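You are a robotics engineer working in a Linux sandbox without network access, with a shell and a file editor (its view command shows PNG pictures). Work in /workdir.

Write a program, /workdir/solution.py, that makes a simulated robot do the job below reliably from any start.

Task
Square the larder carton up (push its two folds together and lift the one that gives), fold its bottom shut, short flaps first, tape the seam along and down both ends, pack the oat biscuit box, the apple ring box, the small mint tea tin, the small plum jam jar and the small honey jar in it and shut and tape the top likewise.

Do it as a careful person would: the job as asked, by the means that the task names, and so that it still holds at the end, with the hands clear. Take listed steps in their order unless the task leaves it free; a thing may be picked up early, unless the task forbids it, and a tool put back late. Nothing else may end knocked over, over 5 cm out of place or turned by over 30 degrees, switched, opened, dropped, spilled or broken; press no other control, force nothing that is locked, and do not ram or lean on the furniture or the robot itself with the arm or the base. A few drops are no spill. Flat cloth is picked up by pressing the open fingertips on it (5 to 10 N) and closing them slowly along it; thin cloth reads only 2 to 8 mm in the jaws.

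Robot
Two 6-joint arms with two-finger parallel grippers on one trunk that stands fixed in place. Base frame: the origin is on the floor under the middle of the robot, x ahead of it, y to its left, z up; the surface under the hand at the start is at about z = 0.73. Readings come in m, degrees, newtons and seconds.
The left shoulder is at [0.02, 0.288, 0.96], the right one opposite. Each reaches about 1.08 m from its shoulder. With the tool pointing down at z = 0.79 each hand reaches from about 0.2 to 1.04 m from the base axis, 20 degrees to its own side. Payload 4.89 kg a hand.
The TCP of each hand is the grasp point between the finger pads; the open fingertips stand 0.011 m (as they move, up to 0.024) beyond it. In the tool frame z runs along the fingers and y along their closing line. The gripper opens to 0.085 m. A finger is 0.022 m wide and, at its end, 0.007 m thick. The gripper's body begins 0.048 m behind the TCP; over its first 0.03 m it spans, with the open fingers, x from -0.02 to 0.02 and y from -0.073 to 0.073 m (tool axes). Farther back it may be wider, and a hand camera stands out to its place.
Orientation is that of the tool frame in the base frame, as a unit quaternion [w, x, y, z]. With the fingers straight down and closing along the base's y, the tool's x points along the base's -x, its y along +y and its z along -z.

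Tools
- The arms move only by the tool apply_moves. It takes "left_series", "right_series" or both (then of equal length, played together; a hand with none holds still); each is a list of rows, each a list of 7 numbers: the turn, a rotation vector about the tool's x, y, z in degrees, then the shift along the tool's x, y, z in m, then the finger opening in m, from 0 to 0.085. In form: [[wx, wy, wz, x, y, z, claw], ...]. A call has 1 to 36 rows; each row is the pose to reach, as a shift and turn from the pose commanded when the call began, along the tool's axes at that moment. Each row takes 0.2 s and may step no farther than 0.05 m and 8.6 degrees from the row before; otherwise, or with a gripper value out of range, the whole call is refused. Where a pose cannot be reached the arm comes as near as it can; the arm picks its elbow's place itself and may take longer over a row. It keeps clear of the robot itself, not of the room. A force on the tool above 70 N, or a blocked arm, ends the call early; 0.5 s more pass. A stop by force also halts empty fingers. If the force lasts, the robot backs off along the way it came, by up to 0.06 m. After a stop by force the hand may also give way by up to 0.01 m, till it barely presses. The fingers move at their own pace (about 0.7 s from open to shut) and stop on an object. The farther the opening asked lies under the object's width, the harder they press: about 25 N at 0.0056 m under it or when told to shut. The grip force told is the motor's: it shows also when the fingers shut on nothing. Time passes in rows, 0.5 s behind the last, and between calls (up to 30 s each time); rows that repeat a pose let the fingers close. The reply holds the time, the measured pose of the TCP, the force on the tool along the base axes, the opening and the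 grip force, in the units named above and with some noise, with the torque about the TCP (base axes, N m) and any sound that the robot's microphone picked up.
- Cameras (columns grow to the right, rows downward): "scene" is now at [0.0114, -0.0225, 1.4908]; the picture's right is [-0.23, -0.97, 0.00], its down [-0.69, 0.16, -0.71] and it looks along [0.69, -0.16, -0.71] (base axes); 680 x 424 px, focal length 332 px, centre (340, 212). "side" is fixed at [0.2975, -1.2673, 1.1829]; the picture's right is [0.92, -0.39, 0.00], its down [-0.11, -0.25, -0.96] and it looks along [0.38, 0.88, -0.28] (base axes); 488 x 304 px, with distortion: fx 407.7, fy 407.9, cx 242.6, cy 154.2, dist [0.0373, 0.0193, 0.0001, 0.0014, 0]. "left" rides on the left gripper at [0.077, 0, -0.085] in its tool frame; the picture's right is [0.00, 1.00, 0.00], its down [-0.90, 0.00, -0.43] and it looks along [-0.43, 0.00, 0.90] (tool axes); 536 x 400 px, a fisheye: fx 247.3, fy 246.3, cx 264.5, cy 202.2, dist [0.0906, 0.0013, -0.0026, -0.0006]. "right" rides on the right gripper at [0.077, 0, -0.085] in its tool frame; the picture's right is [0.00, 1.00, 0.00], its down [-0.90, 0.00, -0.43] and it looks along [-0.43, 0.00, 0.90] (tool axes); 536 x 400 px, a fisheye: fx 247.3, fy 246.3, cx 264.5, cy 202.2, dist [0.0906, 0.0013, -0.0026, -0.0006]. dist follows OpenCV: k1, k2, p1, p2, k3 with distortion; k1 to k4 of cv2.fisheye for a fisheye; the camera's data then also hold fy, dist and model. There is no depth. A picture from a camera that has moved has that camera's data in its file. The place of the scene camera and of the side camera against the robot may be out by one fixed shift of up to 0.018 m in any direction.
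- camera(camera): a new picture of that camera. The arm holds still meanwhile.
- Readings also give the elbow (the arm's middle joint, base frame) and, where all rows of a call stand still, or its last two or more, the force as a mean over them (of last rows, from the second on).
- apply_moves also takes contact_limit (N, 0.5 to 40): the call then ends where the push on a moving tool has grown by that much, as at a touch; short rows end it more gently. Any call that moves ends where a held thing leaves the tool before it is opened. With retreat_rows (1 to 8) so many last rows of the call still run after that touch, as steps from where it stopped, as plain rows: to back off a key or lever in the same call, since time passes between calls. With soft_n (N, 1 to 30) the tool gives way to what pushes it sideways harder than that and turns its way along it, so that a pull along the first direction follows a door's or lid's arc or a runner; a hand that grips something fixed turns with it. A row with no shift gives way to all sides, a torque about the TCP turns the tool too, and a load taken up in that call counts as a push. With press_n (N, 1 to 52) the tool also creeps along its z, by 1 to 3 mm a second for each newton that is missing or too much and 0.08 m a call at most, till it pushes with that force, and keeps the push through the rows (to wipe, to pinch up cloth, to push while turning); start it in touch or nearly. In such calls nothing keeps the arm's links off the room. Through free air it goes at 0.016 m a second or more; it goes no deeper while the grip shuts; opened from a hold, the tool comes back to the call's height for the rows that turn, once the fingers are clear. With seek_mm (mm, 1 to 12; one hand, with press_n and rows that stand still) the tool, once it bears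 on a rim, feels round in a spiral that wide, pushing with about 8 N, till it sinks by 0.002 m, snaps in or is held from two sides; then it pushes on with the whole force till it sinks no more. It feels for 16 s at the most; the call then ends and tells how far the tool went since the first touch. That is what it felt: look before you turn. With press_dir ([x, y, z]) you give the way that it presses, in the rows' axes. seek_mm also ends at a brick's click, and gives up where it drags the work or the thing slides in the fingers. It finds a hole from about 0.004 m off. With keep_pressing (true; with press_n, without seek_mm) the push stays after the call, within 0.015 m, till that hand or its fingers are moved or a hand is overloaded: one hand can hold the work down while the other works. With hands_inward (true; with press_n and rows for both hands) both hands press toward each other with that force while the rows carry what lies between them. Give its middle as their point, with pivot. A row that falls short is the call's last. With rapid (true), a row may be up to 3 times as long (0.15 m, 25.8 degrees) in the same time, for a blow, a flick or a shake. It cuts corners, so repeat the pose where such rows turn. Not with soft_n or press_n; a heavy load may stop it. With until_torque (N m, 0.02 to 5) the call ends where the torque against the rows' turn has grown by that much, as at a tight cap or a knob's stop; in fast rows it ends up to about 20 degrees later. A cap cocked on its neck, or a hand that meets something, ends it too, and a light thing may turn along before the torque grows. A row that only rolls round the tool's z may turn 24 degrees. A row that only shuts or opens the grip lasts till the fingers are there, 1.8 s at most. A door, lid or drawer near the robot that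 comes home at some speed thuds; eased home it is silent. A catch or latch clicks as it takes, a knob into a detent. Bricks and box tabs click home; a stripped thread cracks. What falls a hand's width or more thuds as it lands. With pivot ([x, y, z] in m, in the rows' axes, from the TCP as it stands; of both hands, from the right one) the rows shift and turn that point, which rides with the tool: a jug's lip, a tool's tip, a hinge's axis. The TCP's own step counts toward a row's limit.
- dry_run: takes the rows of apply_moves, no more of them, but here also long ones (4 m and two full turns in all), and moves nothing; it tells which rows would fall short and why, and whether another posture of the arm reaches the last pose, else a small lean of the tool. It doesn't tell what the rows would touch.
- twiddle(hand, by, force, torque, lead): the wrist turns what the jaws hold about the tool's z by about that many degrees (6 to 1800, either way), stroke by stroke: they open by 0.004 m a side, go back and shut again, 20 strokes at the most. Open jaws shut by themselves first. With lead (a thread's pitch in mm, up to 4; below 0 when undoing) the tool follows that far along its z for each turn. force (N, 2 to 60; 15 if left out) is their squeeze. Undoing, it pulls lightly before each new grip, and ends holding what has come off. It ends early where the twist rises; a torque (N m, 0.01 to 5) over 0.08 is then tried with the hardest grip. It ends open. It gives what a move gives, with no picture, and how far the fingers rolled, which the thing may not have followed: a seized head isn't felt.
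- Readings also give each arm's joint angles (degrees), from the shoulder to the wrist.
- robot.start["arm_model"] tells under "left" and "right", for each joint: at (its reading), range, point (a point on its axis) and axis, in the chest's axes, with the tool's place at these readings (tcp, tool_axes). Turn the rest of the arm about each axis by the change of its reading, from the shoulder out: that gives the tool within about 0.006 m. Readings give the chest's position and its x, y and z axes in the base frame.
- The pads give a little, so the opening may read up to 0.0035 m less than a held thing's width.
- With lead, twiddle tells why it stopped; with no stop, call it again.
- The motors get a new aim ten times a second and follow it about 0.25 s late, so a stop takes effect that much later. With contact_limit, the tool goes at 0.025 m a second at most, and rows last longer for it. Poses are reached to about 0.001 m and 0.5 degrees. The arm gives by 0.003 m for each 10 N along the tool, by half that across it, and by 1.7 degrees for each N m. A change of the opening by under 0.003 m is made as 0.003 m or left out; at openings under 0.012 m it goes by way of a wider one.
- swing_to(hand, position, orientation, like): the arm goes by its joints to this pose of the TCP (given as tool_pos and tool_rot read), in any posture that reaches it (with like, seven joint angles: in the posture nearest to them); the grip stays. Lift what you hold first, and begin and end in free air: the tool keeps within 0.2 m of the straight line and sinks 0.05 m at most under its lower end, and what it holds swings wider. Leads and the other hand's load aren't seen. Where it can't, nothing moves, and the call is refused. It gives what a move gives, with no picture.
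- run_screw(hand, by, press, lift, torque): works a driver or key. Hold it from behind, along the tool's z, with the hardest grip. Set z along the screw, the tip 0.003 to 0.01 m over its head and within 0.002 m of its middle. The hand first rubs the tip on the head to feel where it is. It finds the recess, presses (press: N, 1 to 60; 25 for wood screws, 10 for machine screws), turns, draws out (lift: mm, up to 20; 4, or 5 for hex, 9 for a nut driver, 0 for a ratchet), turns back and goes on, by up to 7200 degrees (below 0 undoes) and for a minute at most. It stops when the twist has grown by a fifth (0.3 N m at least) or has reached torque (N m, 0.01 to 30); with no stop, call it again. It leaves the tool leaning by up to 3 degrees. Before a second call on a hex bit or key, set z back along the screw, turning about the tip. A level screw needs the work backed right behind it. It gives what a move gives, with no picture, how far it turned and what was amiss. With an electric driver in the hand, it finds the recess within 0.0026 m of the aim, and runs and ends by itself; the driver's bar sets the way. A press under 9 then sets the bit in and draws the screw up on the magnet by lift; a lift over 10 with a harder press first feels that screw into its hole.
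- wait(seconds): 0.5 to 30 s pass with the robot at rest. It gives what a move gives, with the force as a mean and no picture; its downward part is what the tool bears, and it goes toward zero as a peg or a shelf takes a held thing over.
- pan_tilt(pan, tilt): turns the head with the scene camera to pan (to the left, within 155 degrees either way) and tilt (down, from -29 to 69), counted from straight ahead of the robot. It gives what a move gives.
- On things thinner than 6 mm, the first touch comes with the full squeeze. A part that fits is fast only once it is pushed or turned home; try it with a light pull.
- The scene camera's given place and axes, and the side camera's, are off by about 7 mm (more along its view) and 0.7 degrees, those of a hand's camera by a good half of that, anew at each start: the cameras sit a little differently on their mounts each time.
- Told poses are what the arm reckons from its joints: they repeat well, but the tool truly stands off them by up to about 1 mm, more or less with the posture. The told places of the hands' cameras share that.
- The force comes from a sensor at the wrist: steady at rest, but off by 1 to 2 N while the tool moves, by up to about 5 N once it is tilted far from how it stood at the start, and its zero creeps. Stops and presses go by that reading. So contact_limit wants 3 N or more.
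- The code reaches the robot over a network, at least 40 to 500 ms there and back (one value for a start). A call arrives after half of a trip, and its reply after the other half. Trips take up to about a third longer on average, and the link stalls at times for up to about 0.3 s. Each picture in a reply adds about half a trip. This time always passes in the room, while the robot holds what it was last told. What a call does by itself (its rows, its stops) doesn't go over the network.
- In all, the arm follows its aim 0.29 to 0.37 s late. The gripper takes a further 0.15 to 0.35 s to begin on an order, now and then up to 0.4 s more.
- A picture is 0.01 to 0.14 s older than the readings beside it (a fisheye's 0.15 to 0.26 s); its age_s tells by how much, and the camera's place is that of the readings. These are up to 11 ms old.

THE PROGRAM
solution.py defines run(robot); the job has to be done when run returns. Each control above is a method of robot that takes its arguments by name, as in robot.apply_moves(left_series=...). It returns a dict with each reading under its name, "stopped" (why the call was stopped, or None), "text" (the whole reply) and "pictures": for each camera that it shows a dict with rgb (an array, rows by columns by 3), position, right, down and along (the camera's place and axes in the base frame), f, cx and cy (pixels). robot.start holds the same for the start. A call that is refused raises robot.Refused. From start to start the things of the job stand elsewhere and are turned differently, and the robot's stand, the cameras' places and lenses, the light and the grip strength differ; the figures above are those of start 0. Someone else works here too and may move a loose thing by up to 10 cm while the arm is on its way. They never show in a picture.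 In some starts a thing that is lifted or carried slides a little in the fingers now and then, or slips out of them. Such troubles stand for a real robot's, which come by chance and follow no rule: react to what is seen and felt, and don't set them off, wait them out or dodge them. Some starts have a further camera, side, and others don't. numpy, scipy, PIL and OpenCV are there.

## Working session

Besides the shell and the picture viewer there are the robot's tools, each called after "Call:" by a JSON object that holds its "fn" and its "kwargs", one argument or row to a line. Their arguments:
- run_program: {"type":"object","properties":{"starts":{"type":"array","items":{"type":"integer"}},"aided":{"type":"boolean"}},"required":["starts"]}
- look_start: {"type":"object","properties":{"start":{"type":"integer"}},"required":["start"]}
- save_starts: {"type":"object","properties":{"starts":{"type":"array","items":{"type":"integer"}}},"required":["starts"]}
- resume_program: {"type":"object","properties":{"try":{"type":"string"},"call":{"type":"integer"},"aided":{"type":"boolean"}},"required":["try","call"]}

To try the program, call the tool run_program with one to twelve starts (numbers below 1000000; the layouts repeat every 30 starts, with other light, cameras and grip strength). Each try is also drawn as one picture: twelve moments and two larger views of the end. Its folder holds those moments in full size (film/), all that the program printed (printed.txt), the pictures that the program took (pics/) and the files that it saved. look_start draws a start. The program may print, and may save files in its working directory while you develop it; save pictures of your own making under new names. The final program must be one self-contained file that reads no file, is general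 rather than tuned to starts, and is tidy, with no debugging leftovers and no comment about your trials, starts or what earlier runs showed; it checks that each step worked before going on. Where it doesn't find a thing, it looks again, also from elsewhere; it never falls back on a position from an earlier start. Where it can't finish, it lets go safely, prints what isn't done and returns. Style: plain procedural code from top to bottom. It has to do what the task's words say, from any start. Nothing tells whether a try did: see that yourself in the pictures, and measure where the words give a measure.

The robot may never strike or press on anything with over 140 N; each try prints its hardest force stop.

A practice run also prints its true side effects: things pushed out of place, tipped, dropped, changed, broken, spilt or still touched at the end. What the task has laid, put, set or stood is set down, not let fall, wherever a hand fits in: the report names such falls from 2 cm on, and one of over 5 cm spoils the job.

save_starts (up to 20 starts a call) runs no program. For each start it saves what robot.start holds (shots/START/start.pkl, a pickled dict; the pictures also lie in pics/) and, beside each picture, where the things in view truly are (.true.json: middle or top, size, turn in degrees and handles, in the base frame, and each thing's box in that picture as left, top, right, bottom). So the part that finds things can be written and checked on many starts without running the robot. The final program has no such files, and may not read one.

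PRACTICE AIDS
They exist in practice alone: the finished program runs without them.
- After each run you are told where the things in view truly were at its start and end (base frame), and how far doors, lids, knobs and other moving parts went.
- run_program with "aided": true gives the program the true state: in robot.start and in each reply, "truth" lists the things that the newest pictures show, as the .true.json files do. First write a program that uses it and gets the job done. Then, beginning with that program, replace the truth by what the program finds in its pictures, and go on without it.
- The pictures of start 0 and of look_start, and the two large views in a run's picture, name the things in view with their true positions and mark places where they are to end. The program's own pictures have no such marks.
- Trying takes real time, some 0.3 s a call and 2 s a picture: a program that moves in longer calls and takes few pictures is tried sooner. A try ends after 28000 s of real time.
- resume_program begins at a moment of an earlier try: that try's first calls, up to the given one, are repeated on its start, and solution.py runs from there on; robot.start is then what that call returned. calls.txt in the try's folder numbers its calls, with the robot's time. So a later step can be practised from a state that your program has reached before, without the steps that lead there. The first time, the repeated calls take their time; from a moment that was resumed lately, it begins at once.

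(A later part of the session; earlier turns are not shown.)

View /tmp/v.png

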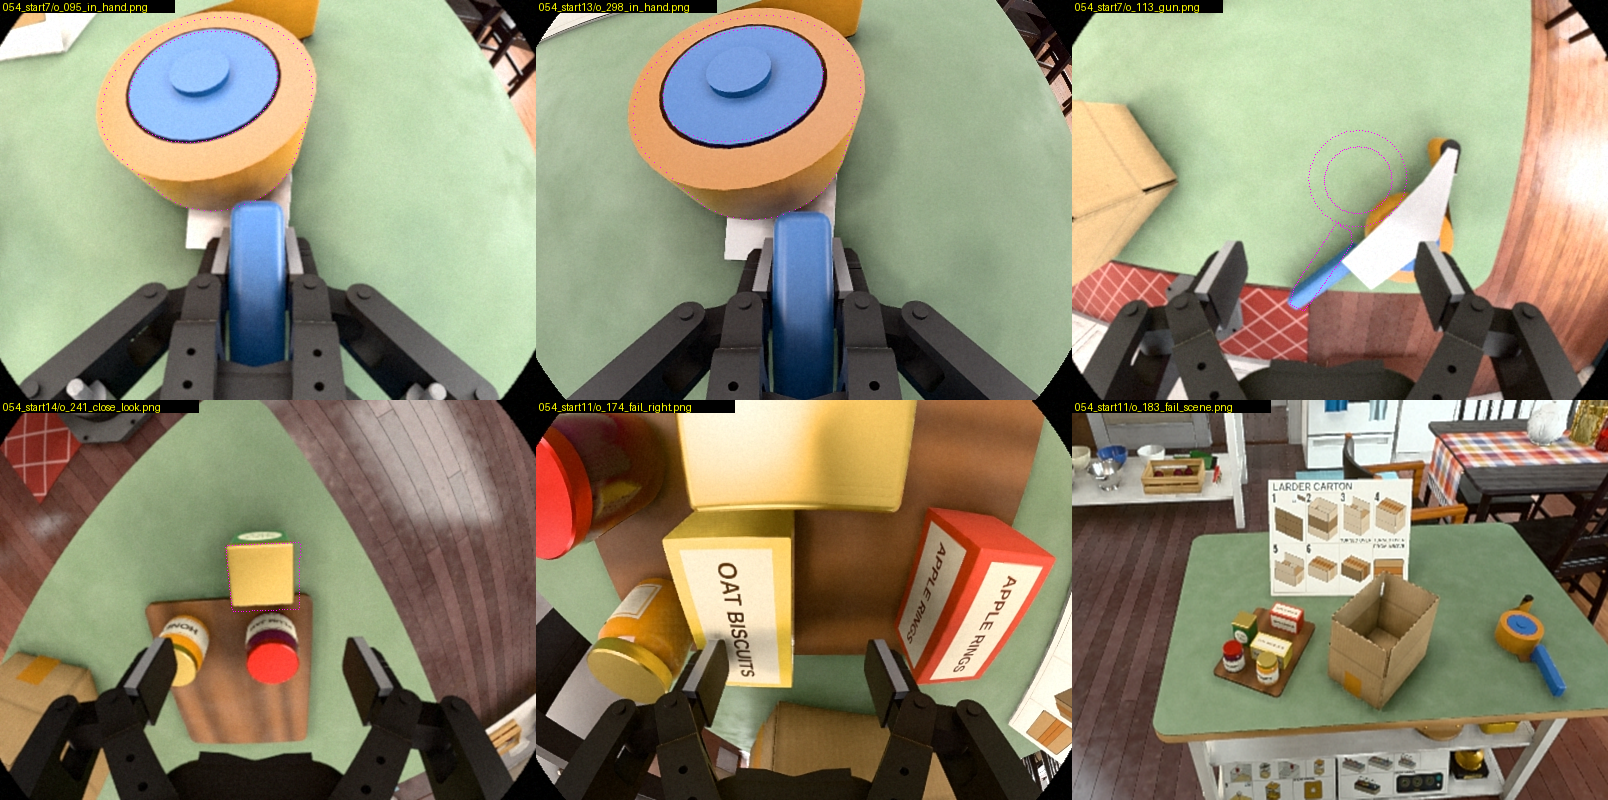

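```bash
cd /workdir && cat build.sh && wc -l src/*.py && cat src/a_base.py src/b_sight.py
```

```text
#!/bin/sh
cat /workdir/src/*.py > /workdir/main.py
  252 src/a_base.py
  202 src/b_sight.py
  102 src/c_find.py
  257 src/d_carton.py
  262 src/e_tape.py
  153 src/f_pack.py
   79 src/g_run.py
 1307 total
"""Square a flat carton up, shut and tape its bottom, pack five groceries, shut and tape its top.

Lengths are in metres and angles in degrees. A pose on the table is (x, y, yaw). The carton's
own x runs along its seam, away from the left arm. A hand's aim is (position, axes, opening).
"""
from functools import partial
from itertools import product

import cv2
import numpy as np
from scipy.optimize import minimize
from scipy.spatial.transform import Rotation

A = np.array
X, Y, UP = np.eye(3)
TABLE = 0.73
CLEAR = 1.07
OPEN = 0.085
BASE = {'left': A([0.06, 0.42, 0.96]), 'right': A([0.06, -0.42, 0.96])}
JOINT_RANGE = A([[-165, 165], [-90, 107], [18, 159], [-61, 268], [15, 165], [-172, 172]])
CAMERA_IN_TOOL = A([0.077, 0, -0.085])

# The carton: inner half sizes, flaps, and the creases' distances from the middle of the walls.
HALF_X, HALF_Y, FLAP, CARD = 0.11, 0.075, 0.075, 0.0034
SHORT_CREASE, LONG_CREASE = 0.0465, 0.0505
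MIDDLE = {'bottom': 0.8557, 'top': 0.7822}
FLOOR = TABLE + 2 * CARD
WORK_YAW = -45

# The tape gun as it lies: x from handle to nose, z up from its middle.
GUN_MIDDLE = 0.029
GUN_GRIP = A([-0.053, -0.017, -0.002])
GUN_NOSE = A([0.153, -0.051, -0.029])
ROLLER = A([0.142, -0.051, -0.001])
ROLLER_RADIUS = 0.012
GUN_SLANT = 42
TAB = 0.058

# The goods: length, width, height, whether round, and their places in the carton (x, side).
GOODS = {
    'oat biscuit box': (0.095, 0.05, 0.042, False, -0.049, -1),
    'apple ring box': (0.085, 0.045, 0.05, False, 0.054, -1),
    'mint tea tin': (0.051, 0.051, 0.068, False, 0.0, 1),
    'plum jam jar': (0.052, 0.052, 0.062, True, -0.064, 1),
    'honey jar': (0.052, 0.052, 0.062, True, 0.064, 1),
}

STATE = {}


class Failed(Exception):
    """A step did not work."""


# ---------------------------------------------------------------- geometry

def unit(v):
    return A(v, float) / np.linalg.norm(v)


def level(v):
    return unit([v[0], v[1], 0])


def cos(angle):
    return np.cos(np.radians(angle))


def sin(angle):
    return np.sin(np.radians(angle))


def rot(axis, angle):
    return Rotation.from_rotvec(unit(axis) * angle, degrees=True).as_matrix()


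def turn_between(first, second):
    return Rotation.from_matrix(first.T @ second).as_rotvec(degrees=True)


def frame(fingers, camera):
    """Tool axes with the fingers along one direction and the camera toward another."""
    z = unit(fingers)
    x = unit(camera - z * np.dot(camera, z))
    return np.column_stack([x, np.cross(z, x), z])


def placed(points, pose, height=TABLE):
    return A(points, float) @ rot(UP, pose[2]).T + [pose[0], pose[1], height]


def axes_of(pose):
    return rot(UP, pose[2]).T[:2]


def tip_at(point, axes, opening=0.0, across=(0, 0)):
    """The aim that brings the fingertips, or a point across their end, to this point."""
    beyond = np.sqrt(0.05715 ** 2 - (opening / 2 - 0.0062) ** 2) - 0.0333
    return point - axes @ [*across, beyond], axes, opening


def shifted(aim, shift):
    return aim[0] + shift, aim[1], aim[2]


def joints_for(hand, position, axes):
    """The six joint angles for a tool pose, or None where the arm cannot take it."""
    side = np.sign(BASE[hand][1])
    z = axes[:, 2]
    wrist = position - 0.242 * z - BASE[hand]
    heading = np.degrees(np.arctan2(wrist[1], wrist[0]) + side * np.arcsin(min(1, 0.134 / np.hypot(*wrist[:2]))))
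    out, across = rot(UP, heading).T[:2]
    link = np.cross(across, unit(np.dot(z, across) * across - z))
    x, y = np.dot(wrist - 0.1 * link, out), wrist[2] - 0.1 * link[2]
    bend = (x * x + y * y - 0.425 ** 2 - 0.392 ** 2) / (2 * 0.425 * 0.392)
    if abs(bend) > 1:
        return None
    elbow = np.arccos(bend)
    lift = np.arctan2(x, y) - np.arctan2(0.392 * np.sin(elbow), 0.425 + 0.392 * bend)
    pitch = (lift + elbow - np.arctan2(-link[2], np.dot(link, out)) + 1.33) % (2 * np.pi) - 1.33
    roll = np.arctan2(side * np.dot(np.cross(link, axes[:, 0]), z), -np.dot(link, axes[:, 0]))
    return np.append(-side * heading, np.degrees([lift, elbow, pitch, np.arccos(-side * np.dot(z, across)), roll]))


def pose_for(hand, joints):
    side = np.sign(BASE[hand][1])
    out, across = rot(UP, -side * joints[0]).T[:2]
    lift, forearm = joints[1], joints[1] + joints[2]
    link = cos(forearm - joints[3]) * out - sin(forearm - joints[3]) * UP
    z = -side * cos(joints[4]) * across - sin(joints[4]) * np.cross(link, across)
    arm = (0.425 * sin(lift) + 0.392 * sin(forearm)) * out + (0.425 * cos(lift) + 0.392 * cos(forearm)) * UP
    return BASE[hand] + arm - side * 0.134 * across + 0.1 * link + 0.242 * z, frame(z, rot(-side * z, joints[5]) @ -link)


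def reaches(hand, *aims):
    """Whether the arm can go through these aims without a jump of its wrist."""
    before = None
    for aim in aims:
        joints = joints_for(hand, *aim[:2])
        if joints is None or np.any(joints < JOINT_RANGE[:, 0]) or np.any(joints > JOINT_RANGE[:, 1]):
            return False
        if before is not None and abs(joints[5] - before[5]) > 180:
            return False
        before = joints
    return True


def first_in_reach(hand, choices, aims_for):
    for choice in choices:
        if reaches(hand, *aims_for(choice)):
            return choice
    raise Failed(f'the {hand} hand cannot reach')


# ---------------------------------------------------------------- motion

def read_aim(hand):
    reply = STATE['reply']
    w, x, y, z = reply[hand + '_tool_rot']
    return A(reply[hand + '_tool_pos'], float), Rotation.from_quat([x, y, z, w]).as_matrix(), STATE[hand][2]


def force(hand):
    return A(STATE['reply'][hand + '_contact_force'], float)


def rows_along(way, step, turn):
    rows = [{hand: STATE[hand] for hand in way[0]}]
    for goal in way:
        start = rows[-1]
        turns = {hand: turn_between(start[hand][1], goal[hand][1]) for hand in goal}
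        count = max(max(np.linalg.norm(goal[hand][0] - start[hand][0]) / step, np.linalg.norm(turns[hand]) / turn, 1) for hand in goal)
        for share in np.linspace(0, 1, int(np.ceil(count - 1e-6)) + 1)[1:]:
            rows.append({hand: (start[hand][0] + share * (goal[hand][0] - start[hand][0]),
                                start[hand][1] @ Rotation.from_rotvec(share * turns[hand], degrees=True).as_matrix(),
                                goal[hand][2]) for hand in goal})
    return rows[1:]


def play(way, step=0.04, turn=8.0, hold=0, touch=None):
    """Take one or both hands through a list of {hand: aim}. Tells whether a touch ended it."""
    rows = rows_along(way, step, turn)
    rows += rows[-1:] * hold
    while rows:
        part, rows = rows[:36], rows[36:]
        call = {'contact_limit': touch} if touch else {}
        for hand in part[0]:
            position, axes, _ = STATE[hand]
            call[hand + '_series'] = [[*turn_between(axes, row[hand][1]).tolist(), *(axes.T @ (row[hand][0] - position)).tolist(),
                                       float(row[hand][2])] for row in part]
        STATE['reply'] = STATE['robot'].apply_moves(**call)
        STATE.update(part[-1])
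        STATE['heard'] += STATE['reply']['text'].partition('heard')[2].partition('\n')[0]
        stop = STATE['reply']['stopped']
        for hand in part[0]:
            position, axes, _ = read_aim(hand)
            slack = 0.003 if f'{hand} hand out of reach' in STATE['reply']['text'] else 0.04
            if np.linalg.norm(position - STATE[hand][0]) > slack or np.linalg.norm(turn_between(axes, STATE[hand][1])) > 10:
                stop = stop or f'the {hand} hand cannot reach'
        if stop:
            STATE.update({hand: read_aim(hand) for hand in part[0]})
            if 'as much as was asked' in stop:
                return True
            if 'left the tool' not in stop:
                raise Failed(stop)
            if any(hand in stop for hand in STATE['put down']):
                STATE['put down'] = {}
                raise Failed('it slipped out of the fingers')
            done = np.argmin([sum(np.linalg.norm(row[hand][0] - STATE[hand][0]) for hand in row) for row in part])
            rows = rows_along(part[done:] + rows, step, turn)
    return False


def move(hand, *aims, **options):
    return play([{hand: aim} for aim in aims], **options)


def nudge(hand, shift, **options):
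    return move(hand, shifted(STATE[hand], shift), **options)


def set_jaws(hand, opening):
    move(hand, (*STATE[hand][:2], opening), hold=3)
    return STATE['reply'][hand + '_width']


def raised(hand, aim, height):
    """The aim brought up to a height, and toward the shoulder as far as the reach needs."""
    lift = UP * max(0, height - aim[0][2])
    home = level(BASE[hand] - aim[0])
    return first_in_reach(hand, (shifted(aim, lift + pull * home) for pull in np.arange(0, 0.3, 0.01)), lambda a: [a])


def travel(hand, aim, height=CLEAR, hold=0):
    """Up, across by the joints, and down to the aim."""
    start, end = raised(hand, STATE[hand], height), raised(hand, aim, height)
    first, last = joints_for(hand, *start[:2]), joints_for(hand, *end[:2])
    way = [start]
    for share in np.linspace(0, 1, 120)[1:-1]:
        position, axes = pose_for(hand, first + share * (last - first))
        if np.linalg.norm(position - way[-1][0]) > 0.034 or np.linalg.norm(turn_between(way[-1][1], axes)) > 6.4:
            way.append((position, axes, aim[2]))
    move(hand, *way, end, aim, step=0.045, turn=8.4, hold=hold)


def park(*hands):
    for hand in hands:
        aim = BASE[hand] * [6, 1.2, 1.15], frame(-UP, -X), OPEN
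        if np.linalg.norm(STATE[hand][0] - aim[0]) > 0.01:
            travel(hand, aim)


# ---------------------------------------------------------------- sight

def within(values, low, high, soft):
    return np.clip(np.minimum(values - low, high - values) / soft + 0.5, 0, 1).astype(np.float32)


def develop(picture):
    """A picture's camera data and colour layers. Colours count relative to the green table."""
    rgb = np.log(cv2.GaussianBlur(picture['rgb'].astype(np.float32), (0, 0), 0.7) + 4)
    red, blue, light = rgb[..., 0] - rgb[..., 1], rgb[..., 2] - rgb[..., 1], rgb[..., 1]
    green = (red < 0.02) & (red > -0.3) & (blue < -0.12) & (blue > -0.45) & (light > 3.6)
    usual = [np.median(layer[green]) for layer in (red, blue, light)] if green.sum() > 1500 else (-0.12, -0.26, 5.0)
    red, blue, light = red - usual[0], blue - usual[1], light - usual[2]
    lit = within(light, -1.7, 9, 0.4)
    return {
        'eye': A(picture['position'], float),
        'axes': np.column_stack([picture['right'], picture['down'], picture['along']]),
        'focal': (picture['f'], picture.get('fy', picture['f'])),
        'centre': (picture['cx'], picture['cy']),
        'fisheye': picture['dist'] if picture.get('model') == 'fisheye' else None,
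        'table': within(red, -0.2, 0.13, 0.06) * within(blue, -0.2, 0.13, 0.06) * lit,
        'card': within(red, 0.16, 0.65, 0.2) * within(blue, -0.7, 0.07, 0.14) * lit,
        'blue': within(blue - red, 0.6, 9, 0.4) * lit,
        'orange': within(blue, -9, -0.27, 0.3) * within(red, 0.25, 0.9, 0.1) * lit,
        'tape': within(blue, -9, -0.22, 0.1) * within(red, 0.4, 1.2, 0.1),
        'red': within(red + blue, 0.6, 9, 0.2) * within(light + red, 0.1, 9, 0.2),
        'white': within(blue, 0.08, 0.5, 0.06) * within(light, 0.15, 9, 0.1),
        'bright': (3 * light + 1.5 * red).astype(np.float32),
    }


def remounted(view, error):
    """The view with its camera shifted and turned on its mount."""
    return dict(view, eye=view['eye'] + view['axes'] @ error[:3],
                axes=view['axes'] @ Rotation.from_rotvec(error[3:], degrees=True).as_matrix())


def snap(camera):
    view = remounted(develop(STATE['robot'].camera(camera=camera)['pictures'][camera]), STATE['mount'][camera])
    return dict(view, eye=view['eye'] + STATE['scene shift']) if camera == 'scene' else view


def look(hand, target, height, swivel=35):
    """Bring a hand's camera over a point, as nearly as the arm reaches, and take a picture."""
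    out = level(target - BASE[hand])

    def aim(pull):
        eye = target + UP * height - out * pull
        axes = frame(target - eye, rot(UP, -swivel * np.sign(BASE[hand][1])) @ out) @ rot(Y, 10)
        return eye - axes @ CAMERA_IN_TOOL, axes, OPEN
    travel(hand, first_in_reach(hand, map(aim, np.arange(0, 0.5, 0.02)), lambda a: [a]), hold=2)
    return snap(hand)


def pixels(view, points):
    seen = (points - view['eye']).astype(np.float32) @ view['axes'].astype(np.float32)
    if view['fisheye'] is None:
        scale = 1 / np.maximum(seen[..., 2], 1e-3)
    else:
        off = np.hypot(seen[..., 0], seen[..., 1]) + 1e-9
        angle = np.arctan2(off, seen[..., 2])
        scale = angle * np.polyval([*view['fisheye'][::-1], 1], angle * angle) / off
    return [(view['centre'][i] + view['focal'][i] * scale * seen[..., i]).astype(np.float32) for i in (0, 1)]


def sample(view, layer, points):
    """A layer's values where these points appear; nan outside the picture."""
    columns, rows = pixels(view, points.reshape(-1, points.shape[-2], 3))
    return cv2.remap(view[layer], columns, rows, cv2.INTER_LINEAR, borderValue=np.nan).reshape(points.shape[:-1])


def outline(view, parts, gap, count):
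    """About count points so many pixels inside and outside the outline that these convex parts show together."""
    ahead = unit(parts[0].mean(0) - view['eye'])
    across = frame(ahead, view['axes'][:, 0])[:, :2]
    hulls = []
    for rays in (part - view['eye'] for part in parts):
        hulls.append(rays[cv2.convexHull((rays @ across / (rays @ ahead)[:, None]).astype(np.float32), returnPoints=False).ravel()])
    first, second = np.vstack(hulls), np.vstack([np.roll(hull, -1, 0) for hull in hulls])
    outward = np.cross(second, first)
    spans = np.linalg.norm(outward, axis=1) + 1e-12
    outward /= spans[:, None]
    run = np.append(0, np.cumsum(spans / np.sum(first * second, axis=1)))
    at = (np.arange(count * len(parts)) + 0.5) / (count * len(parts)) * run[-1]
    edge = np.searchsorted(run, at) - 1
    points = first[edge] + (second - first)[edge] * ((at - run[edge]) / np.diff(run)[edge])[:, None]
    step = outward[edge] * gap / view['focal'][0] * np.linalg.norm(points, axis=1)[:, None]
    starts = np.cumsum([0] + [len(hull) for hull in hulls[:-1]])
    shown = (np.maximum.reduceat((points + step) @ outward.T, starts, axis=1) > 0).all(1)
    return view['eye'] + (points - step)[shown], view['eye'] + (points + step)[shown]


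def agreement(view, body, pose, gap=3, count=160, shifts=0):
    """How well a body, {layer: convex parts}, matches the picture at this pose: up to 1."""
    scores = []
    for layer, parts in body.items():
        inside, outside = (sample(view, layer, rim + shifts) for rim in outline(view, [placed(part, pose) for part in parts], gap, count))
        scores.append(np.nan_to_num(np.clip(inside - outside, -0.3, 1)).mean(-1))
    return np.mean(scores, axis=0)


def polish(score, start, steps):
    size = len(steps)
    options = {'initial_simplex': np.vstack([np.zeros(size), np.eye(size)]), 'xatol': 0.04, 'adaptive': True}
    best = minimize(lambda v: -score(start + v * A(steps)), np.zeros(size), method='Nelder-Mead', options=options)
    return start + best.x * A(steps)


def search(view, body, guess, span, turn, step):
    """The best pose of a body within span and turn of a guess, and its agreement."""
    pose = A(guess, float)
    corners = corners_of(body)
    size = np.hypot(corners[:, 0], corners[:, 1]).max()
    pixel = np.linalg.norm(placed(corners, pose).mean(0) - view['eye']) / view['focal'][0]
    for _ in range(2):
        line = np.arange(-span, span + step / 2, step)
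        shifts = box(line, line, [0])
        yaws = pose[2] + np.linspace(-turn, turn, 2 * int(np.radians(turn) * size / step / 1.5 + 0.5) + 1)
        scores = A([agreement(view, body, [*pose[:2], yaw], max(1.5, step / pixel), 40, shifts[:, None]) for yaw in yaws])
        i, j = np.unravel_index(scores.argmax(), scores.shape)
        pose = np.append(pose[:2] + shifts[j, :2], yaws[i])
        span, turn, step = 2 * step, min(turn, np.degrees(3 * step / size)), step / 2
    pose = polish(lambda p: agreement(view, body, p, 1.5), pose, [0.002, 0.002, np.degrees(0.002 / size)])
    return pose, agreement(view, body, pose)


# ---------------------------------------------------------------- the things' shapes

def box(xs, ys, zs):
    return np.stack(np.meshgrid(xs, ys, zs, indexing='ij'), -1).reshape(-1, 3).astype(float)


def slab(half_x, half_y, *heights):
    return box([-half_x, half_x], [-half_y, half_y], heights)


def disc(x, y, radius, *heights):
    return A([[x + radius * cos(angle), y + radius * sin(angle), z] for angle in range(0, 360, 15) for z in heights])


def corners_of(body):
    return np.vstack([part for parts in body.values() for part in parts])


def lying_carton(angle, shut=False):
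    """The carton on a long wall, its short walls raised by this angle; origin under that wall."""
    near, far = LONG_CREASE + FLAP, LONG_CREASE + (CARD if shut else FLAP)
    half = HALF_X + CARD * sin(angle)
    lower = box([-half, half], [-near, far], [0, CARD])
    return {'card': [np.vstack([lower, lower + [2 * HALF_Y * cos(angle), 0, 2 * HALF_Y * sin(angle) + CARD]])]}


def standing_carton(end, skew=0, far=0, near=0, left=0, right=0):
    """The carton with that end up, skewed and with its short and long flaps folded by these angles."""
    middle = MIDDLE[end] - TABLE
    parts = [slab(HALF_X, HALF_Y, 0, 2 * CARD)] if end == 'top' else []
    for side, short, long in ((1, far, left), (-1, near, right)):
        parts += [part * [side, side, 1] for part in (
            box([HALF_X, HALF_X + CARD], [-HALF_Y, HALF_Y], [0, middle + SHORT_CREASE]),
            box([-HALF_X, HALF_X], [HALF_Y, HALF_Y + CARD], [0, middle + LONG_CREASE]),
            box([0, CARD], [CARD - HALF_Y, HALF_Y - CARD], [0, FLAP]) @ rot(Y, short) + [HALF_X, 0, middle + SHORT_CREASE],
            box([-HALF_X, HALF_X], [0, CARD], [0, FLAP]) @ rot(X, -long) + [0, HALF_Y, middle + LONG_CREASE])]
    return {'card': [part @ [[1, 0, 0], [sin(skew), cos(skew), 0], [0, 0, 1]] for part in parts]}


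FLAT_CARTON = {'card': [np.vstack([box([-0.11], [-0.1255, 0.1255], [0, CARD]), box([-0.111], [-0.1215, 0.1215], [0.007]),
                                   box([0.04, 0.259], [-0.1255, 0.1255], [0.0125]), box([0.259], [-0.1215, 0.1215], [0.005])])]}
GUN = {'blue': [disc(0.036, 0.008, 0.037, 0.055), box([-0.153, -0.032], [-0.028, -0.006], [0.009, 0.049])],
       'orange': [disc(0.036, 0.008, 0.054, 0.005, 0.053)]}
TAPE_WEB = [np.vstack([disc(*ROLLER[:2], ROLLER_RADIUS, -0.024, 0.024), box([0.084], [0.033], [-0.024, 0.024])])]


def top_of(name, stand):
    """What shows of one of the goods from above, where it stands this high over the table."""
    length, width, height = GOODS[name][:3]
    top = stand + height
    if name == 'apple ring box':
        return {'red': [slab(length / 2, width / 2, top)], 'bright': [slab(length / 2 - 0.005, width / 2 - 0.0057, top)]}
    if GOODS[name][3]:
        return {'red' if name == 'plum jam jar' else 'bright': [disc(0, 0, 0.0235, top)]}
    return {'bright': [slab(length / 2, width / 2, top)]}


def find_goods(view, names, near, span):
    """{name: (pose, height of what it stands on, agreement)}. Each is blotted out once found."""
    view = dict(view, red=view['red'].copy(), bright=view['bright'].copy())
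    found = {}
    for name in sorted(names, key=['apple ring box', 'plum jam jar', 'oat biscuit box', 'mint tea tin', 'honey jar'].index):
        length, width, _, is_round = GOODS[name][:4]
        turn = 0 if is_round else 45 if length == width else 90
        pose, _ = search(view, top_of(name, 0.01), [*near[:2], 0], span, turn, 0.004)
        ring = placed(disc(0, 0, length / 2 + 0.012, 0), pose)
        stand = 0 if np.nanmean(sample(view, 'table', ring)) > 0.55 else 0.01
        pose, score = search(view, top_of(name, stand), pose, 0.008, min(turn, 4), 0.002)
        if score > 0.55:
            found[name] = pose, stand, score
            rim = np.column_stack(pixels(view, outline(view, [placed(corners_of(top_of(name, stand)), pose)], 2, 40)[1]))
            for layer in ('red', 'bright'):
                cv2.fillConvexPoly(view[layer], cv2.convexHull(rim.astype(np.int32)), float('nan'))
    return found
```

```bash
cd /workdir && cat src/c_find.py src/d_carton.py
```

```text
# ---------------------------------------------------------------- finding things

def scene_views():
    """Pictures from the head with the arms out of the way: as it stands, then turned aside."""
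    park('left', 'right')
    yield snap('scene')
    for pan in (-35, 10, -15):
        STATE['robot'].pan_tilt(pan=pan, tilt=45)
        yield snap('scene')


def find_on_table(name, body, yaw, turn):
    for view in scene_views():
        poses = [search(view, body, [0.8, y, yaw], 0.3, turn, 0.012) for y in (-0.6, -0.1)]
        pose, score = max(poses, key=lambda found: found[1])
        if score > 0.55:
            return pose
    raise Failed(f'the {name} is not to be seen')


def fit_carton(view, shape, angles):
    fit = np.append(search(view, shape(*angles), STATE['carton'], 0.12, 24, 0.008)[0], angles)
    for gap in (10, 5, 2):
        fit = polish(lambda v: agreement(view, shape(*v[3:]), v, gap, 60) - 1e-5 * np.sum((v[3:] - angles) ** 2),
                     fit, gap * A([8e-4, 8e-4, 0.3] + [1] * len(angles)))
    return agreement(view, shape(*fit[3:]), fit), fit


def find_carton(shape, *states):
    """Look for the carton near where it last was. Each state is a guess at its shape's angles. Gives pose and angles."""
    states = states or [()]
    corners = corners_of(shape(*states[0]))
    top = corners[:, 2].max()
    for swivel in (35, -80, 150):
        middle = placed((corners.min(0) + corners.max(0)) * [0.5, 0.5, 0], STATE['carton'], TABLE + top)
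        view = look('right', middle, 0.34 - 0.45 * top, swivel)
        score, fit = max((fit_carton(view, shape, angles) for angles in states), key=lambda found: found[0])
        note('carton', fit, score, view=view, body=shape(*fit[3:]))
        if score > 0.55:
            moved = np.linalg.norm(fit[:2] - STATE['carton'][:2])
            STATE['carton'] = fit[:3]
            if moved < 0.05:
                return fit[:3], fit[3:]
    raise Failed('the carton is not as expected')


def calibrate():
    """Find how the right camera sits on its mount from three views of the flat carton."""
    for _ in range(3):
        guess = find_on_table('flat carton', FLAT_CARTON, -90, 90)
        STATE['mount']['right'] = np.zeros(6)
        views = [look('right', placed([0.074, 0, 0], guess), height, swivel) for swivel, height in ((175, 0.38), (-80, 0.36), (35, 0.31))]
        singly = [search(view, FLAT_CARTON, guess, 0.04, 6, 0.008) for view in views]
        fit = np.append(np.mean([pose for pose, _ in singly], 0), np.zeros(6))

        def together(v, gap):
            return [agreement(remounted(view, v[3:]), FLAT_CARTON, v[:3], gap) for view in views]
        for gap in (8, 4, 2):
            fit = polish(lambda v: sum(together(v, gap)), fit, gap * A([7e-4, 7e-4, 0.2] + [7e-4] * 3 + [0.13] * 3))
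        note('calibration', fit[:3], fit[3:6] * 1000, fit[6:], together(fit, 3), [s for _, s in singly])
        if all(score > max(0.35, 0.85 * alone) for score, (_, alone) in zip(together(fit, 3), singly)) and np.abs(fit[3:6]).max() < 0.02:
            STATE['carton'], STATE['mount']['right'] = fit[:3], fit[3:]
            STATE['scene shift'] = STATE['scene shift'] + np.append(fit[:2] - guess[:2], 0)
            return
    raise Failed('the views of the flat carton do not agree')


def table_map(view):
    """Points on the table's plane, and which of them are table top, bare table, leaflet and red goods."""
    grid = box(np.arange(0.3, 1.3, 0.01), np.arange(-0.9, 0.7, 0.01), [TABLE]).reshape(100, 160, 3)
    bare, white = (sample(view, layer, grid) > 0.5 for layer in ('table', 'white'))
    _, labels, sizes, _ = cv2.connectedComponentsWithStats(cv2.erode(bare.astype(np.uint8), np.ones((2, 2))))
    large = (labels > 0) & (sizes[labels, 4] > 0.06 * sizes[1:, 4].max())
    top = cv2.fillConvexPoly(np.zeros(bare.shape, np.uint8), cv2.convexHull(cv2.findNonZero(large.astype(np.uint8))), 1) > 0
    leaflet = cv2.morphologyEx((white & top).astype(np.uint8), cv2.MORPH_CLOSE, np.ones((9, 9)))
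    leaflet = cv2.morphologyEx(leaflet, cv2.MORPH_OPEN, np.ones((9, 9))) > 0
    red = (sample(view, 'red', grid + UP * 0.06) > 0.5) & top
    return {'grid': grid, 'top': top, 'bare': bare & top, 'leaflet': leaflet, 'red': red}


def distance_to(mask, points):
    """How far these points are from the marked part of the table's map."""
    distances = cv2.distanceTransform((~mask).astype(np.uint8), cv2.DIST_L2, 5) * 0.01
    cells = np.clip(np.round((points[..., :2] - [0.3, -0.9]) / 0.01), 0, A(mask.shape) - 1).astype(int)
    return distances[cells[..., 0], cells[..., 1]]


def choose_work_place(table, flat):
    """A place for the standing carton: on the table, clear of other things, near both arms."""
    local = (table['grid'] - [*flat[:2], 0]) @ rot(UP, flat[2])
    carton = (np.abs(local[..., 0] - 0.074) < 0.21) & (np.abs(local[..., 1]) < 0.15) & table['top']
    spots = table['grid'][table['bare'] | carton]
    foot = spots[:, None] + placed(box([-0.115, 0, 0.115], [-0.08, 0, 0.08], [0]), [0, 0, WORK_YAW], 0)
    tall = spots[:, None] + placed([[0.26, 0.03, 0], [0.115, 0.14, 0], [-0.115, 0.14, 0]], [0, 0, WORK_YAW], 0)
    free = distance_to(table['top'] & ~table['bare'] & ~carton, foot)
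    lacks = [(12, 0.02 - distance_to(~table['top'], foot) + distance_to(table['top'], foot)),
             (12, 0.02 - distance_to(table['leaflet'], tall)), (4, 0.07 - free), (1.2, 0.15 - free),
             (2, np.linalg.norm(spots[:, None, :2] - BASE['left'][:2], axis=2) - 1.02)]
    cost = np.linalg.norm(spots[:, :2] - [0.66, -0.17], axis=1) + sum(weight * np.maximum(0, lack).max(1) for weight, lack in lacks)
    return np.append(spots[cost.argmin(), :2], WORK_YAW)


# ---------------------------------------------------------------- squaring, standing, turning over

def square_up(push):
    """Stop the left fold, push the right one with this force, lift it, and bend the walls past upright."""
    pose = find_carton(lambda: FLAT_CARTON)[0]
    ex, ey = axes_of(pose)
    folds = {'left': placed([-0.111, -0.025, 0], pose), 'right': placed([0.259, -0.025, 0], pose)}
    inward = {'left': ex, 'right': -ex}
    leans = {}

    def finger(hand, point, tilt):
        side = np.dot(inward[hand], ex)
        axes = rot(ex, leans[hand]) @ rot(ey, -side * tilt) @ frame(-UP, -ey)
        return tip_at(point, axes, 0, (0.011 * min(1, leans[hand] / 5), -0.007 * side))

    def trial(hand, lean):
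        leans[hand] = lean
        if hand == 'left':
            return [finger(hand, folds[hand] + 0.02 * ex + 0.02 * UP, 10)]
        return [finger(hand, folds[hand] + 0.015 * ex + 0.02 * UP, 20), finger(hand, folds[hand] - 0.03 * ex + 0.14 * UP, -3)]

    for hand, tilt, gap in (('right', 20, 0.004), ('left', 10, 0.0005)):
        first_in_reach(hand, range(0, 40, 3), lambda lean: trial(hand, lean))
        travel(hand, finger(hand, folds[hand] - 0.009 * inward[hand] + 0.1 * UP, tilt), 0.95)
        nudge(hand, -0.09 * UP)
        if not nudge(hand, -0.02 * UP, step=0.002, touch=4):
            raise Failed('the table is not felt beside the carton')
        note('table', tip_at(STATE[hand][0], STATE[hand][1])[0][2], STATE[hand][0][2] - finger(hand, folds[hand], tilt)[0][2])
        nudge(hand, gap * UP)
    nudge('left', 0.009 * ex, step=0.004)
    unloaded = force('right')
    if not nudge('right', -0.035 * ex, step=0.002, touch=6):
        raise Failed('the folds are not felt')
    stop = folds['left'] + STATE['left'][0] - finger('left', folds['left'], 10)[0]
    fold = folds['right'] + STATE['right'][0] - finger('right', folds['right'], 20)[0]
    note('folds', np.dot(fold - stop, ex))

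    def along(angle):
        return cos(angle) * ex + sin(angle) * UP

    def both(angle, squeeze):
        tilt = np.interp(angle, [35, 85], [10, 42])
        slide = np.interp(angle, [15, 72], [0, 0.07]) * ex
        share = np.interp(angle, [20, 60], [0.5, 0])
        hinge = fold - 2 * HALF_Y * along(2) + slide
        return {'left': finger('left', stop + slide + share * squeeze * ex + 0.014 * (sin(tilt) - sin(10)) * UP, tilt),
                'right': finger('right', hinge + (2 * HALF_Y - (1 - share) * squeeze) * along(angle), np.interp(angle, [20, 75], [20, -8]))}

    angle, squeeze = 2, 0.024
    play([both(angle, squeeze)], step=0.003, hold=2)
    for goal, wanted in ((2, push), (14, push), (26, 14), (48, 12), (70, 14), (92, 16), (104, 12), (118, 6)):
        felt = np.dot(force('right') - unloaded, along(angle))
        note('square', angle, squeeze, felt, force('left'))
        if angle >= 26 and felt < 2:
            raise Failed('the fold did not come up')
        eased = squeeze + (wanted - felt) * np.interp(goal, [20, 70], [0.00085, 0.0005])
        way = [both(*pair) for pair in zip(np.linspace(angle, goal, 8)[1:], np.linspace(squeeze, eased, 8)[1:])]
        play(way if goal <= 92 else [{'right': row['right']} for row in way], step=0.006, hold=2)
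        angle, squeeze = goal, eased
        if goal == 92:
            move('left', shifted(STATE['left'], 0.012 * (UP - ex)), shifted(STATE['left'], 0.1 * UP - 0.03 * ex))
            park('left')
    nudge('right', 0.045 * along(220), step=0.002, touch=8)
    move('right', *[both(angle, 0)['right'] for angle in np.linspace(132, 66, 12)], step=0.008)
    nudge('right', 0.03 * ex + 0.05 * UP)
    STATE['carton'] = np.append(pose[:2] + 0.055 * ex[:2], pose[2])


def set_carton_down():
    felt = nudge('right', -0.05 * UP, step=0.002, touch=4)
    STATE['put down'] = {}
    set_jaws('right', 0.03)
    return felt


def stand_up(end):
    """Pinch the upper flap that points at the robot, let the carton hang from it, and set it down."""
    pose, (angle,) = find_carton(partial(lying_carton, shut=end == 'top'), [88])
    ey = axes_of(pose)[1]
    middle = A([HALF_Y * cos(angle), 0, HALF_Y + CARD])
    corners = corners_of(lying_carton(angle, end == 'top')) - middle
    pinch = A([HALF_Y * cos(angle), 0.03 - LONG_CREASE - FLAP, HALF_Y + CARD / 2])
    start = placed(middle + pinch, pose)
    offset = rot(X, -90) @ pinch
    centre = start - rot(UP, pose[2]) @ offset

    def aims(choice):
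        side, final, dip = choice

        def hanging(share, yaw, over, gap):
            turn = rot(UP, yaw) @ rot(X, -90 * share)
            height = TABLE + gap - ((corners - pinch) @ turn.T)[:, 2].min()
            return A([*over[:2], height]), turn @ rot(X, -dip * (1 - share)) @ frame(Y, side * X), 0.0
        ready = start, hanging(0, pose[2], start, 0)[1], 0.05
        goal = placed(offset, [*STATE['work'][:2], final])
        return [shifted(ready, 0.03 * UP - 0.075 * ey), shifted(ready, -0.06 * ey), ready,
                *[hanging(share, pose[2], start, 0.04) for share in np.linspace(0, 1, 16)],
                *[hanging(1, yaw, centre + rot(UP, yaw) @ offset, 0.04) for yaw in np.linspace(pose[2], final, 20)],
                hanging(1, final, goal, 0.04), hanging(1, final, goal, 0.01)]

    way = aims(first_in_reach('right', product((1, -1), (WORK_YAW - 180, WORK_YAW), range(10, 34, 2)), aims))
    travel('right', way[0])
    move('right', *way[:3], step=0.015, hold=1)
    width = set_jaws('right', 0)
    note('pinch', width, force('right'))
    STATE['put down'] = {'right': set_carton_down}
    move('right', *way[3:], step=0.02, hold=1)
    note('hanging', force('right'))
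    if not set_carton_down():
        raise Failed('the carton was not felt to stand')
    STATE['carton'] = STATE['work']
    nudge('right', 0.07 * UP)


def tip_over():
    """Clamp the end walls between both hands and lay the carton down, its open end toward the right arm."""
    shut = standing_carton('bottom', 0, 90, 90, 90, 90)
    pose = find_carton(lambda: shut)[0]
    ex, ey = axes_of(pose)
    pivot = A([0, -0.02, MIDDLE['bottom'] - TABLE])
    corners = corners_of(shut) - pivot

    def clamp(share, gap, lift, choice):
        ahead, lean = choice
        height = lift - (corners @ rot(X, -90 * share).T)[:, 2].min()
        centre = placed([0, np.interp(share, [0, 1], [pivot[1], ahead]), height], pose)
        turning = rot(ex, 55 - 90 * share) @ frame(cos(40) * ex - sin(40) * UP, -UP)
        still = rot(ex, lean) @ frame(-sin(28) * ex - cos(28) * UP, ex)
        return {'left': tip_at(centre - (HALF_X + CARD + gap) * ex, turning, 0.05, (-0.011, 0)),
                'right': tip_at(centre + (HALF_X + CARD + gap) * ex, still, 0, (-0.011, 0))}

    choice = first_in_reach('right', product((0.036, 0.01, -0.02), range(0, 85, 5)),
                            lambda c: [clamp(share, gap, 0.02, c)['right'] for share, gap in ((0, 0.018), (0.4, 0), (1, 0.012))])
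    for hand in ('right', 'left'):
        travel(hand, clamp(0, 0.018, 0.02, choice)[hand])
    play([clamp(0, 0.01, 0, choice)], step=0.01, hold=2)
    unloaded = {hand: force(hand) for hand in BASE}
    gap = -0.004
    for _ in range(3):
        play([clamp(0, gap, 0, choice)], step=0.002, hold=2)
        squeeze = np.dot(force('right') - unloaded['right'] - force('left') + unloaded['left'], ex) / 2
        note('clamp', gap, squeeze)
        if squeeze > 6:
            break
        gap -= 0.002
    else:
        raise Failed('the end walls are not felt')
    play([clamp(share, gap, 0.012, choice) for share in np.linspace(0, 1, 24)], step=0.008, hold=1)
    note('turned', force('left'), force('right'))
    play([clamp(1, gap, 0, choice), clamp(1, 0.004, 0, choice)], step=0.002)
    play([clamp(1, 0.012, 0.02, choice)], step=0.01)
    park('left')
    STATE['carton'] = np.append(pose[:2] + choice[0] * ey[:2], pose[2])


# ---------------------------------------------------------------- folding the flaps

def expect_push(hand, unloaded, low, high, what):
    push = (force(hand) - unloaded)[2]
    note(what, push, force(hand))
    if not low < push < high:
        raise Failed(f'{what}: the push is {push:.0f} N')


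def press_down(unloaded, wanted, what):
    """Shift the left hand, which rests on the carton, until it pushes down about that hard. Gives the shift."""
    start = STATE['left'][0]
    for _ in range(4):
        push = (force('left') - unloaded)[2]
        note(what, push, force('left'))
        if abs(push - wanted) < 0.2 * wanted:
            return STATE['left'][0] - start
        nudge('left', np.clip(0.0005 * (push - wanted), -0.003, 0.003) * UP, step=0.003, hold=2)
    raise Failed(f'{what}: the push is {push:.0f} N')


def fold_short_flaps(pose, end):
    """Push both in together and well past flat, so that they stay more than half shut."""
    ex, ey = axes_of(pose)

    def on_face(hand, angle, gap, lean, tilt):
        side, tilt = (1, 0) if hand == 'right' else (-1, tilt)
        axes = rot(ex, lean) @ rot(ey, side * tilt) @ frame(-UP, side * ex)
        along, normal = cos(angle) * UP - side * sin(angle) * ex, sin(angle) * UP + side * cos(angle) * ex
        crease = placed([side * HALF_X, 0.09 * sin(lean), SHORT_CREASE], pose, MIDDLE[end])
        radius = 0.052 if hand == 'right' else np.interp(angle, [45, 90], [0.046, 0.054])
        return tip_at(crease + radius * along + (CARD + gap + np.abs(normal @ axes[:, :2]) @ [0.011, 0.007]) * normal, axes)

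    lean = first_in_reach('right', range(0, 36, 3), lambda a: [shifted(on_face('right', 0, 0.025, a, 0), 0.04 * UP)])
    tilt = first_in_reach('left', (40, 46, 52), lambda a: [on_face('left', angle, 0, lean, a) for angle in (0, 90, 121)])
    for hand in ('right', 'left'):
        travel(hand, on_face(hand, 0, 0.025, lean, tilt), MIDDLE[end] + 0.17)
    play([{hand: on_face(hand, angle, -0.002, lean, tilt) for hand in BASE} for angle in np.linspace(0, 121 if end == 'bottom' else 115, 24)], step=0.006, hold=12)
    note('short flaps', force('left'), force('right'))
    play([{hand: on_face(hand, angle, 0, lean, tilt) for hand in BASE} for angle in np.linspace(110, 50, 7)], step=0.012)
    play([{hand: shifted(STATE[hand], 0.08 * UP) for hand in BASE}], step=0.02)
    park('left')


def fold_long_flap(pose, end, side, start, half_way):
    """Press on the edge of a long flap, which keeps the carton from sliding, and draw it shut."""
    ex, ey = axes_of(pose)

    def on_edge(angle, lean, up=0.0):
        push = min(16, 5.3 / max(sin(angle), 0.01))
        inward = np.interp(angle, [30, 50, 90], [FLAP, FLAP, FLAP - 0.006]) * sin(angle) - CARD / 2 * cos(angle) - 0.003 * cos(angle) ** 2
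        height = FLAP * cos(angle) + CARD * sin(angle) - 0.00036 * push
        point = placed([-0.085, side * (HALF_Y - inward), LONG_CREASE + height + up], pose, MIDDLE[end])
        return tip_at(point, frame(sin(lean) * ex - cos(lean) * UP, -ey), 0, (0, 0.007))

    lean = first_in_reach('left', range(35, 60, 4), lambda a: [on_edge(0, a, 0.02), on_edge(90, a)])
    if np.linalg.norm(STATE['left'][0] - on_edge(start, lean)[0]) > 0.2:
        travel('left', shifted(on_edge(start, lean, 0.03), -0.04 * ex))
    move('left', on_edge(start, lean, 0.02), step=0.02, hold=1)
    unloaded = force('left')
    move('left', on_edge(start, lean, 0.008), on_edge(start, lean), step=0.003, hold=2)
    sunk = press_down(unloaded, 14, 'edge of a long flap')[2] if start < 15 else 0
    move('left', *[on_edge(angle, lean, sunk * cos(angle)) for angle in np.linspace(start, 52, 18)], step=0.004, hold=2)
    expect_push('left', unloaded, 2, 25, 'long flap half shut')
    half_way()
    move('left', *[on_edge(angle, lean, sunk * cos(angle)) for angle in np.linspace(52, 91, 12)], step=0.005, hold=8)
    expect_push('left', unloaded, 2, 30, 'long flap shut')
    move('left', *[on_edge(angle, lean) for angle in np.linspace(90, 45, 6)], on_edge(45, lean, 0.05), step=0.012)


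def fold_long_flaps(pose, end, far, near, left, right):
    """The right hand keeps both short flaps down until the left has a long flap over them."""
    ex, ey = axes_of(pose)
    if left < 38:
        keeper = tip_at(placed([FLAP * (sin(near) - sin(far)) / 2, -0.03, LONG_CREASE - 0.008], pose, MIDDLE[end]), frame(-UP, -ey), OPEN)
        travel('right', shifted(keeper, 0.1 * UP), MIDDLE[end] + 0.2, hold=2)
        unloaded = force('right')
        move('right', keeper, step=0.012, hold=2, touch=20)
        expect_push('right', unloaded, -3, 15, 'short flaps held')
        away = shifted(keeper, 0.11 * UP - 0.005 * ey), shifted(keeper, 0.14 * UP + 0.05 * ex - 0.1 * ey)
        fold_long_flap(pose, end, 1, left, partial(move, 'right', *away, step=0.02))
    else:
        park('right')
    if right < 38:
        fold_long_flap(pose, end, -1, right, lambda: None)
    park('left')


def fold_flaps(end):
    """Look how far the flaps are, and fold whichever are next until all lie in."""
    states = (0, 0, 0, 0, 0), (0, 66, 66, 0, 0), (0, 80, 80, 40, 0), (0, 86, 86, 46, 46)
    for _ in range(5):
        pose, (_, far, near, left, right) = find_carton(partial(standing_carton, end), *states)
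        if min(far, near) < 50:
            fold_short_flaps(pose, end)
        elif min(left, right) < 38:
            fold_long_flaps(pose, end, far, near, left, right)
        else:
            return
    raise Failed('the flaps do not stay folded')
```

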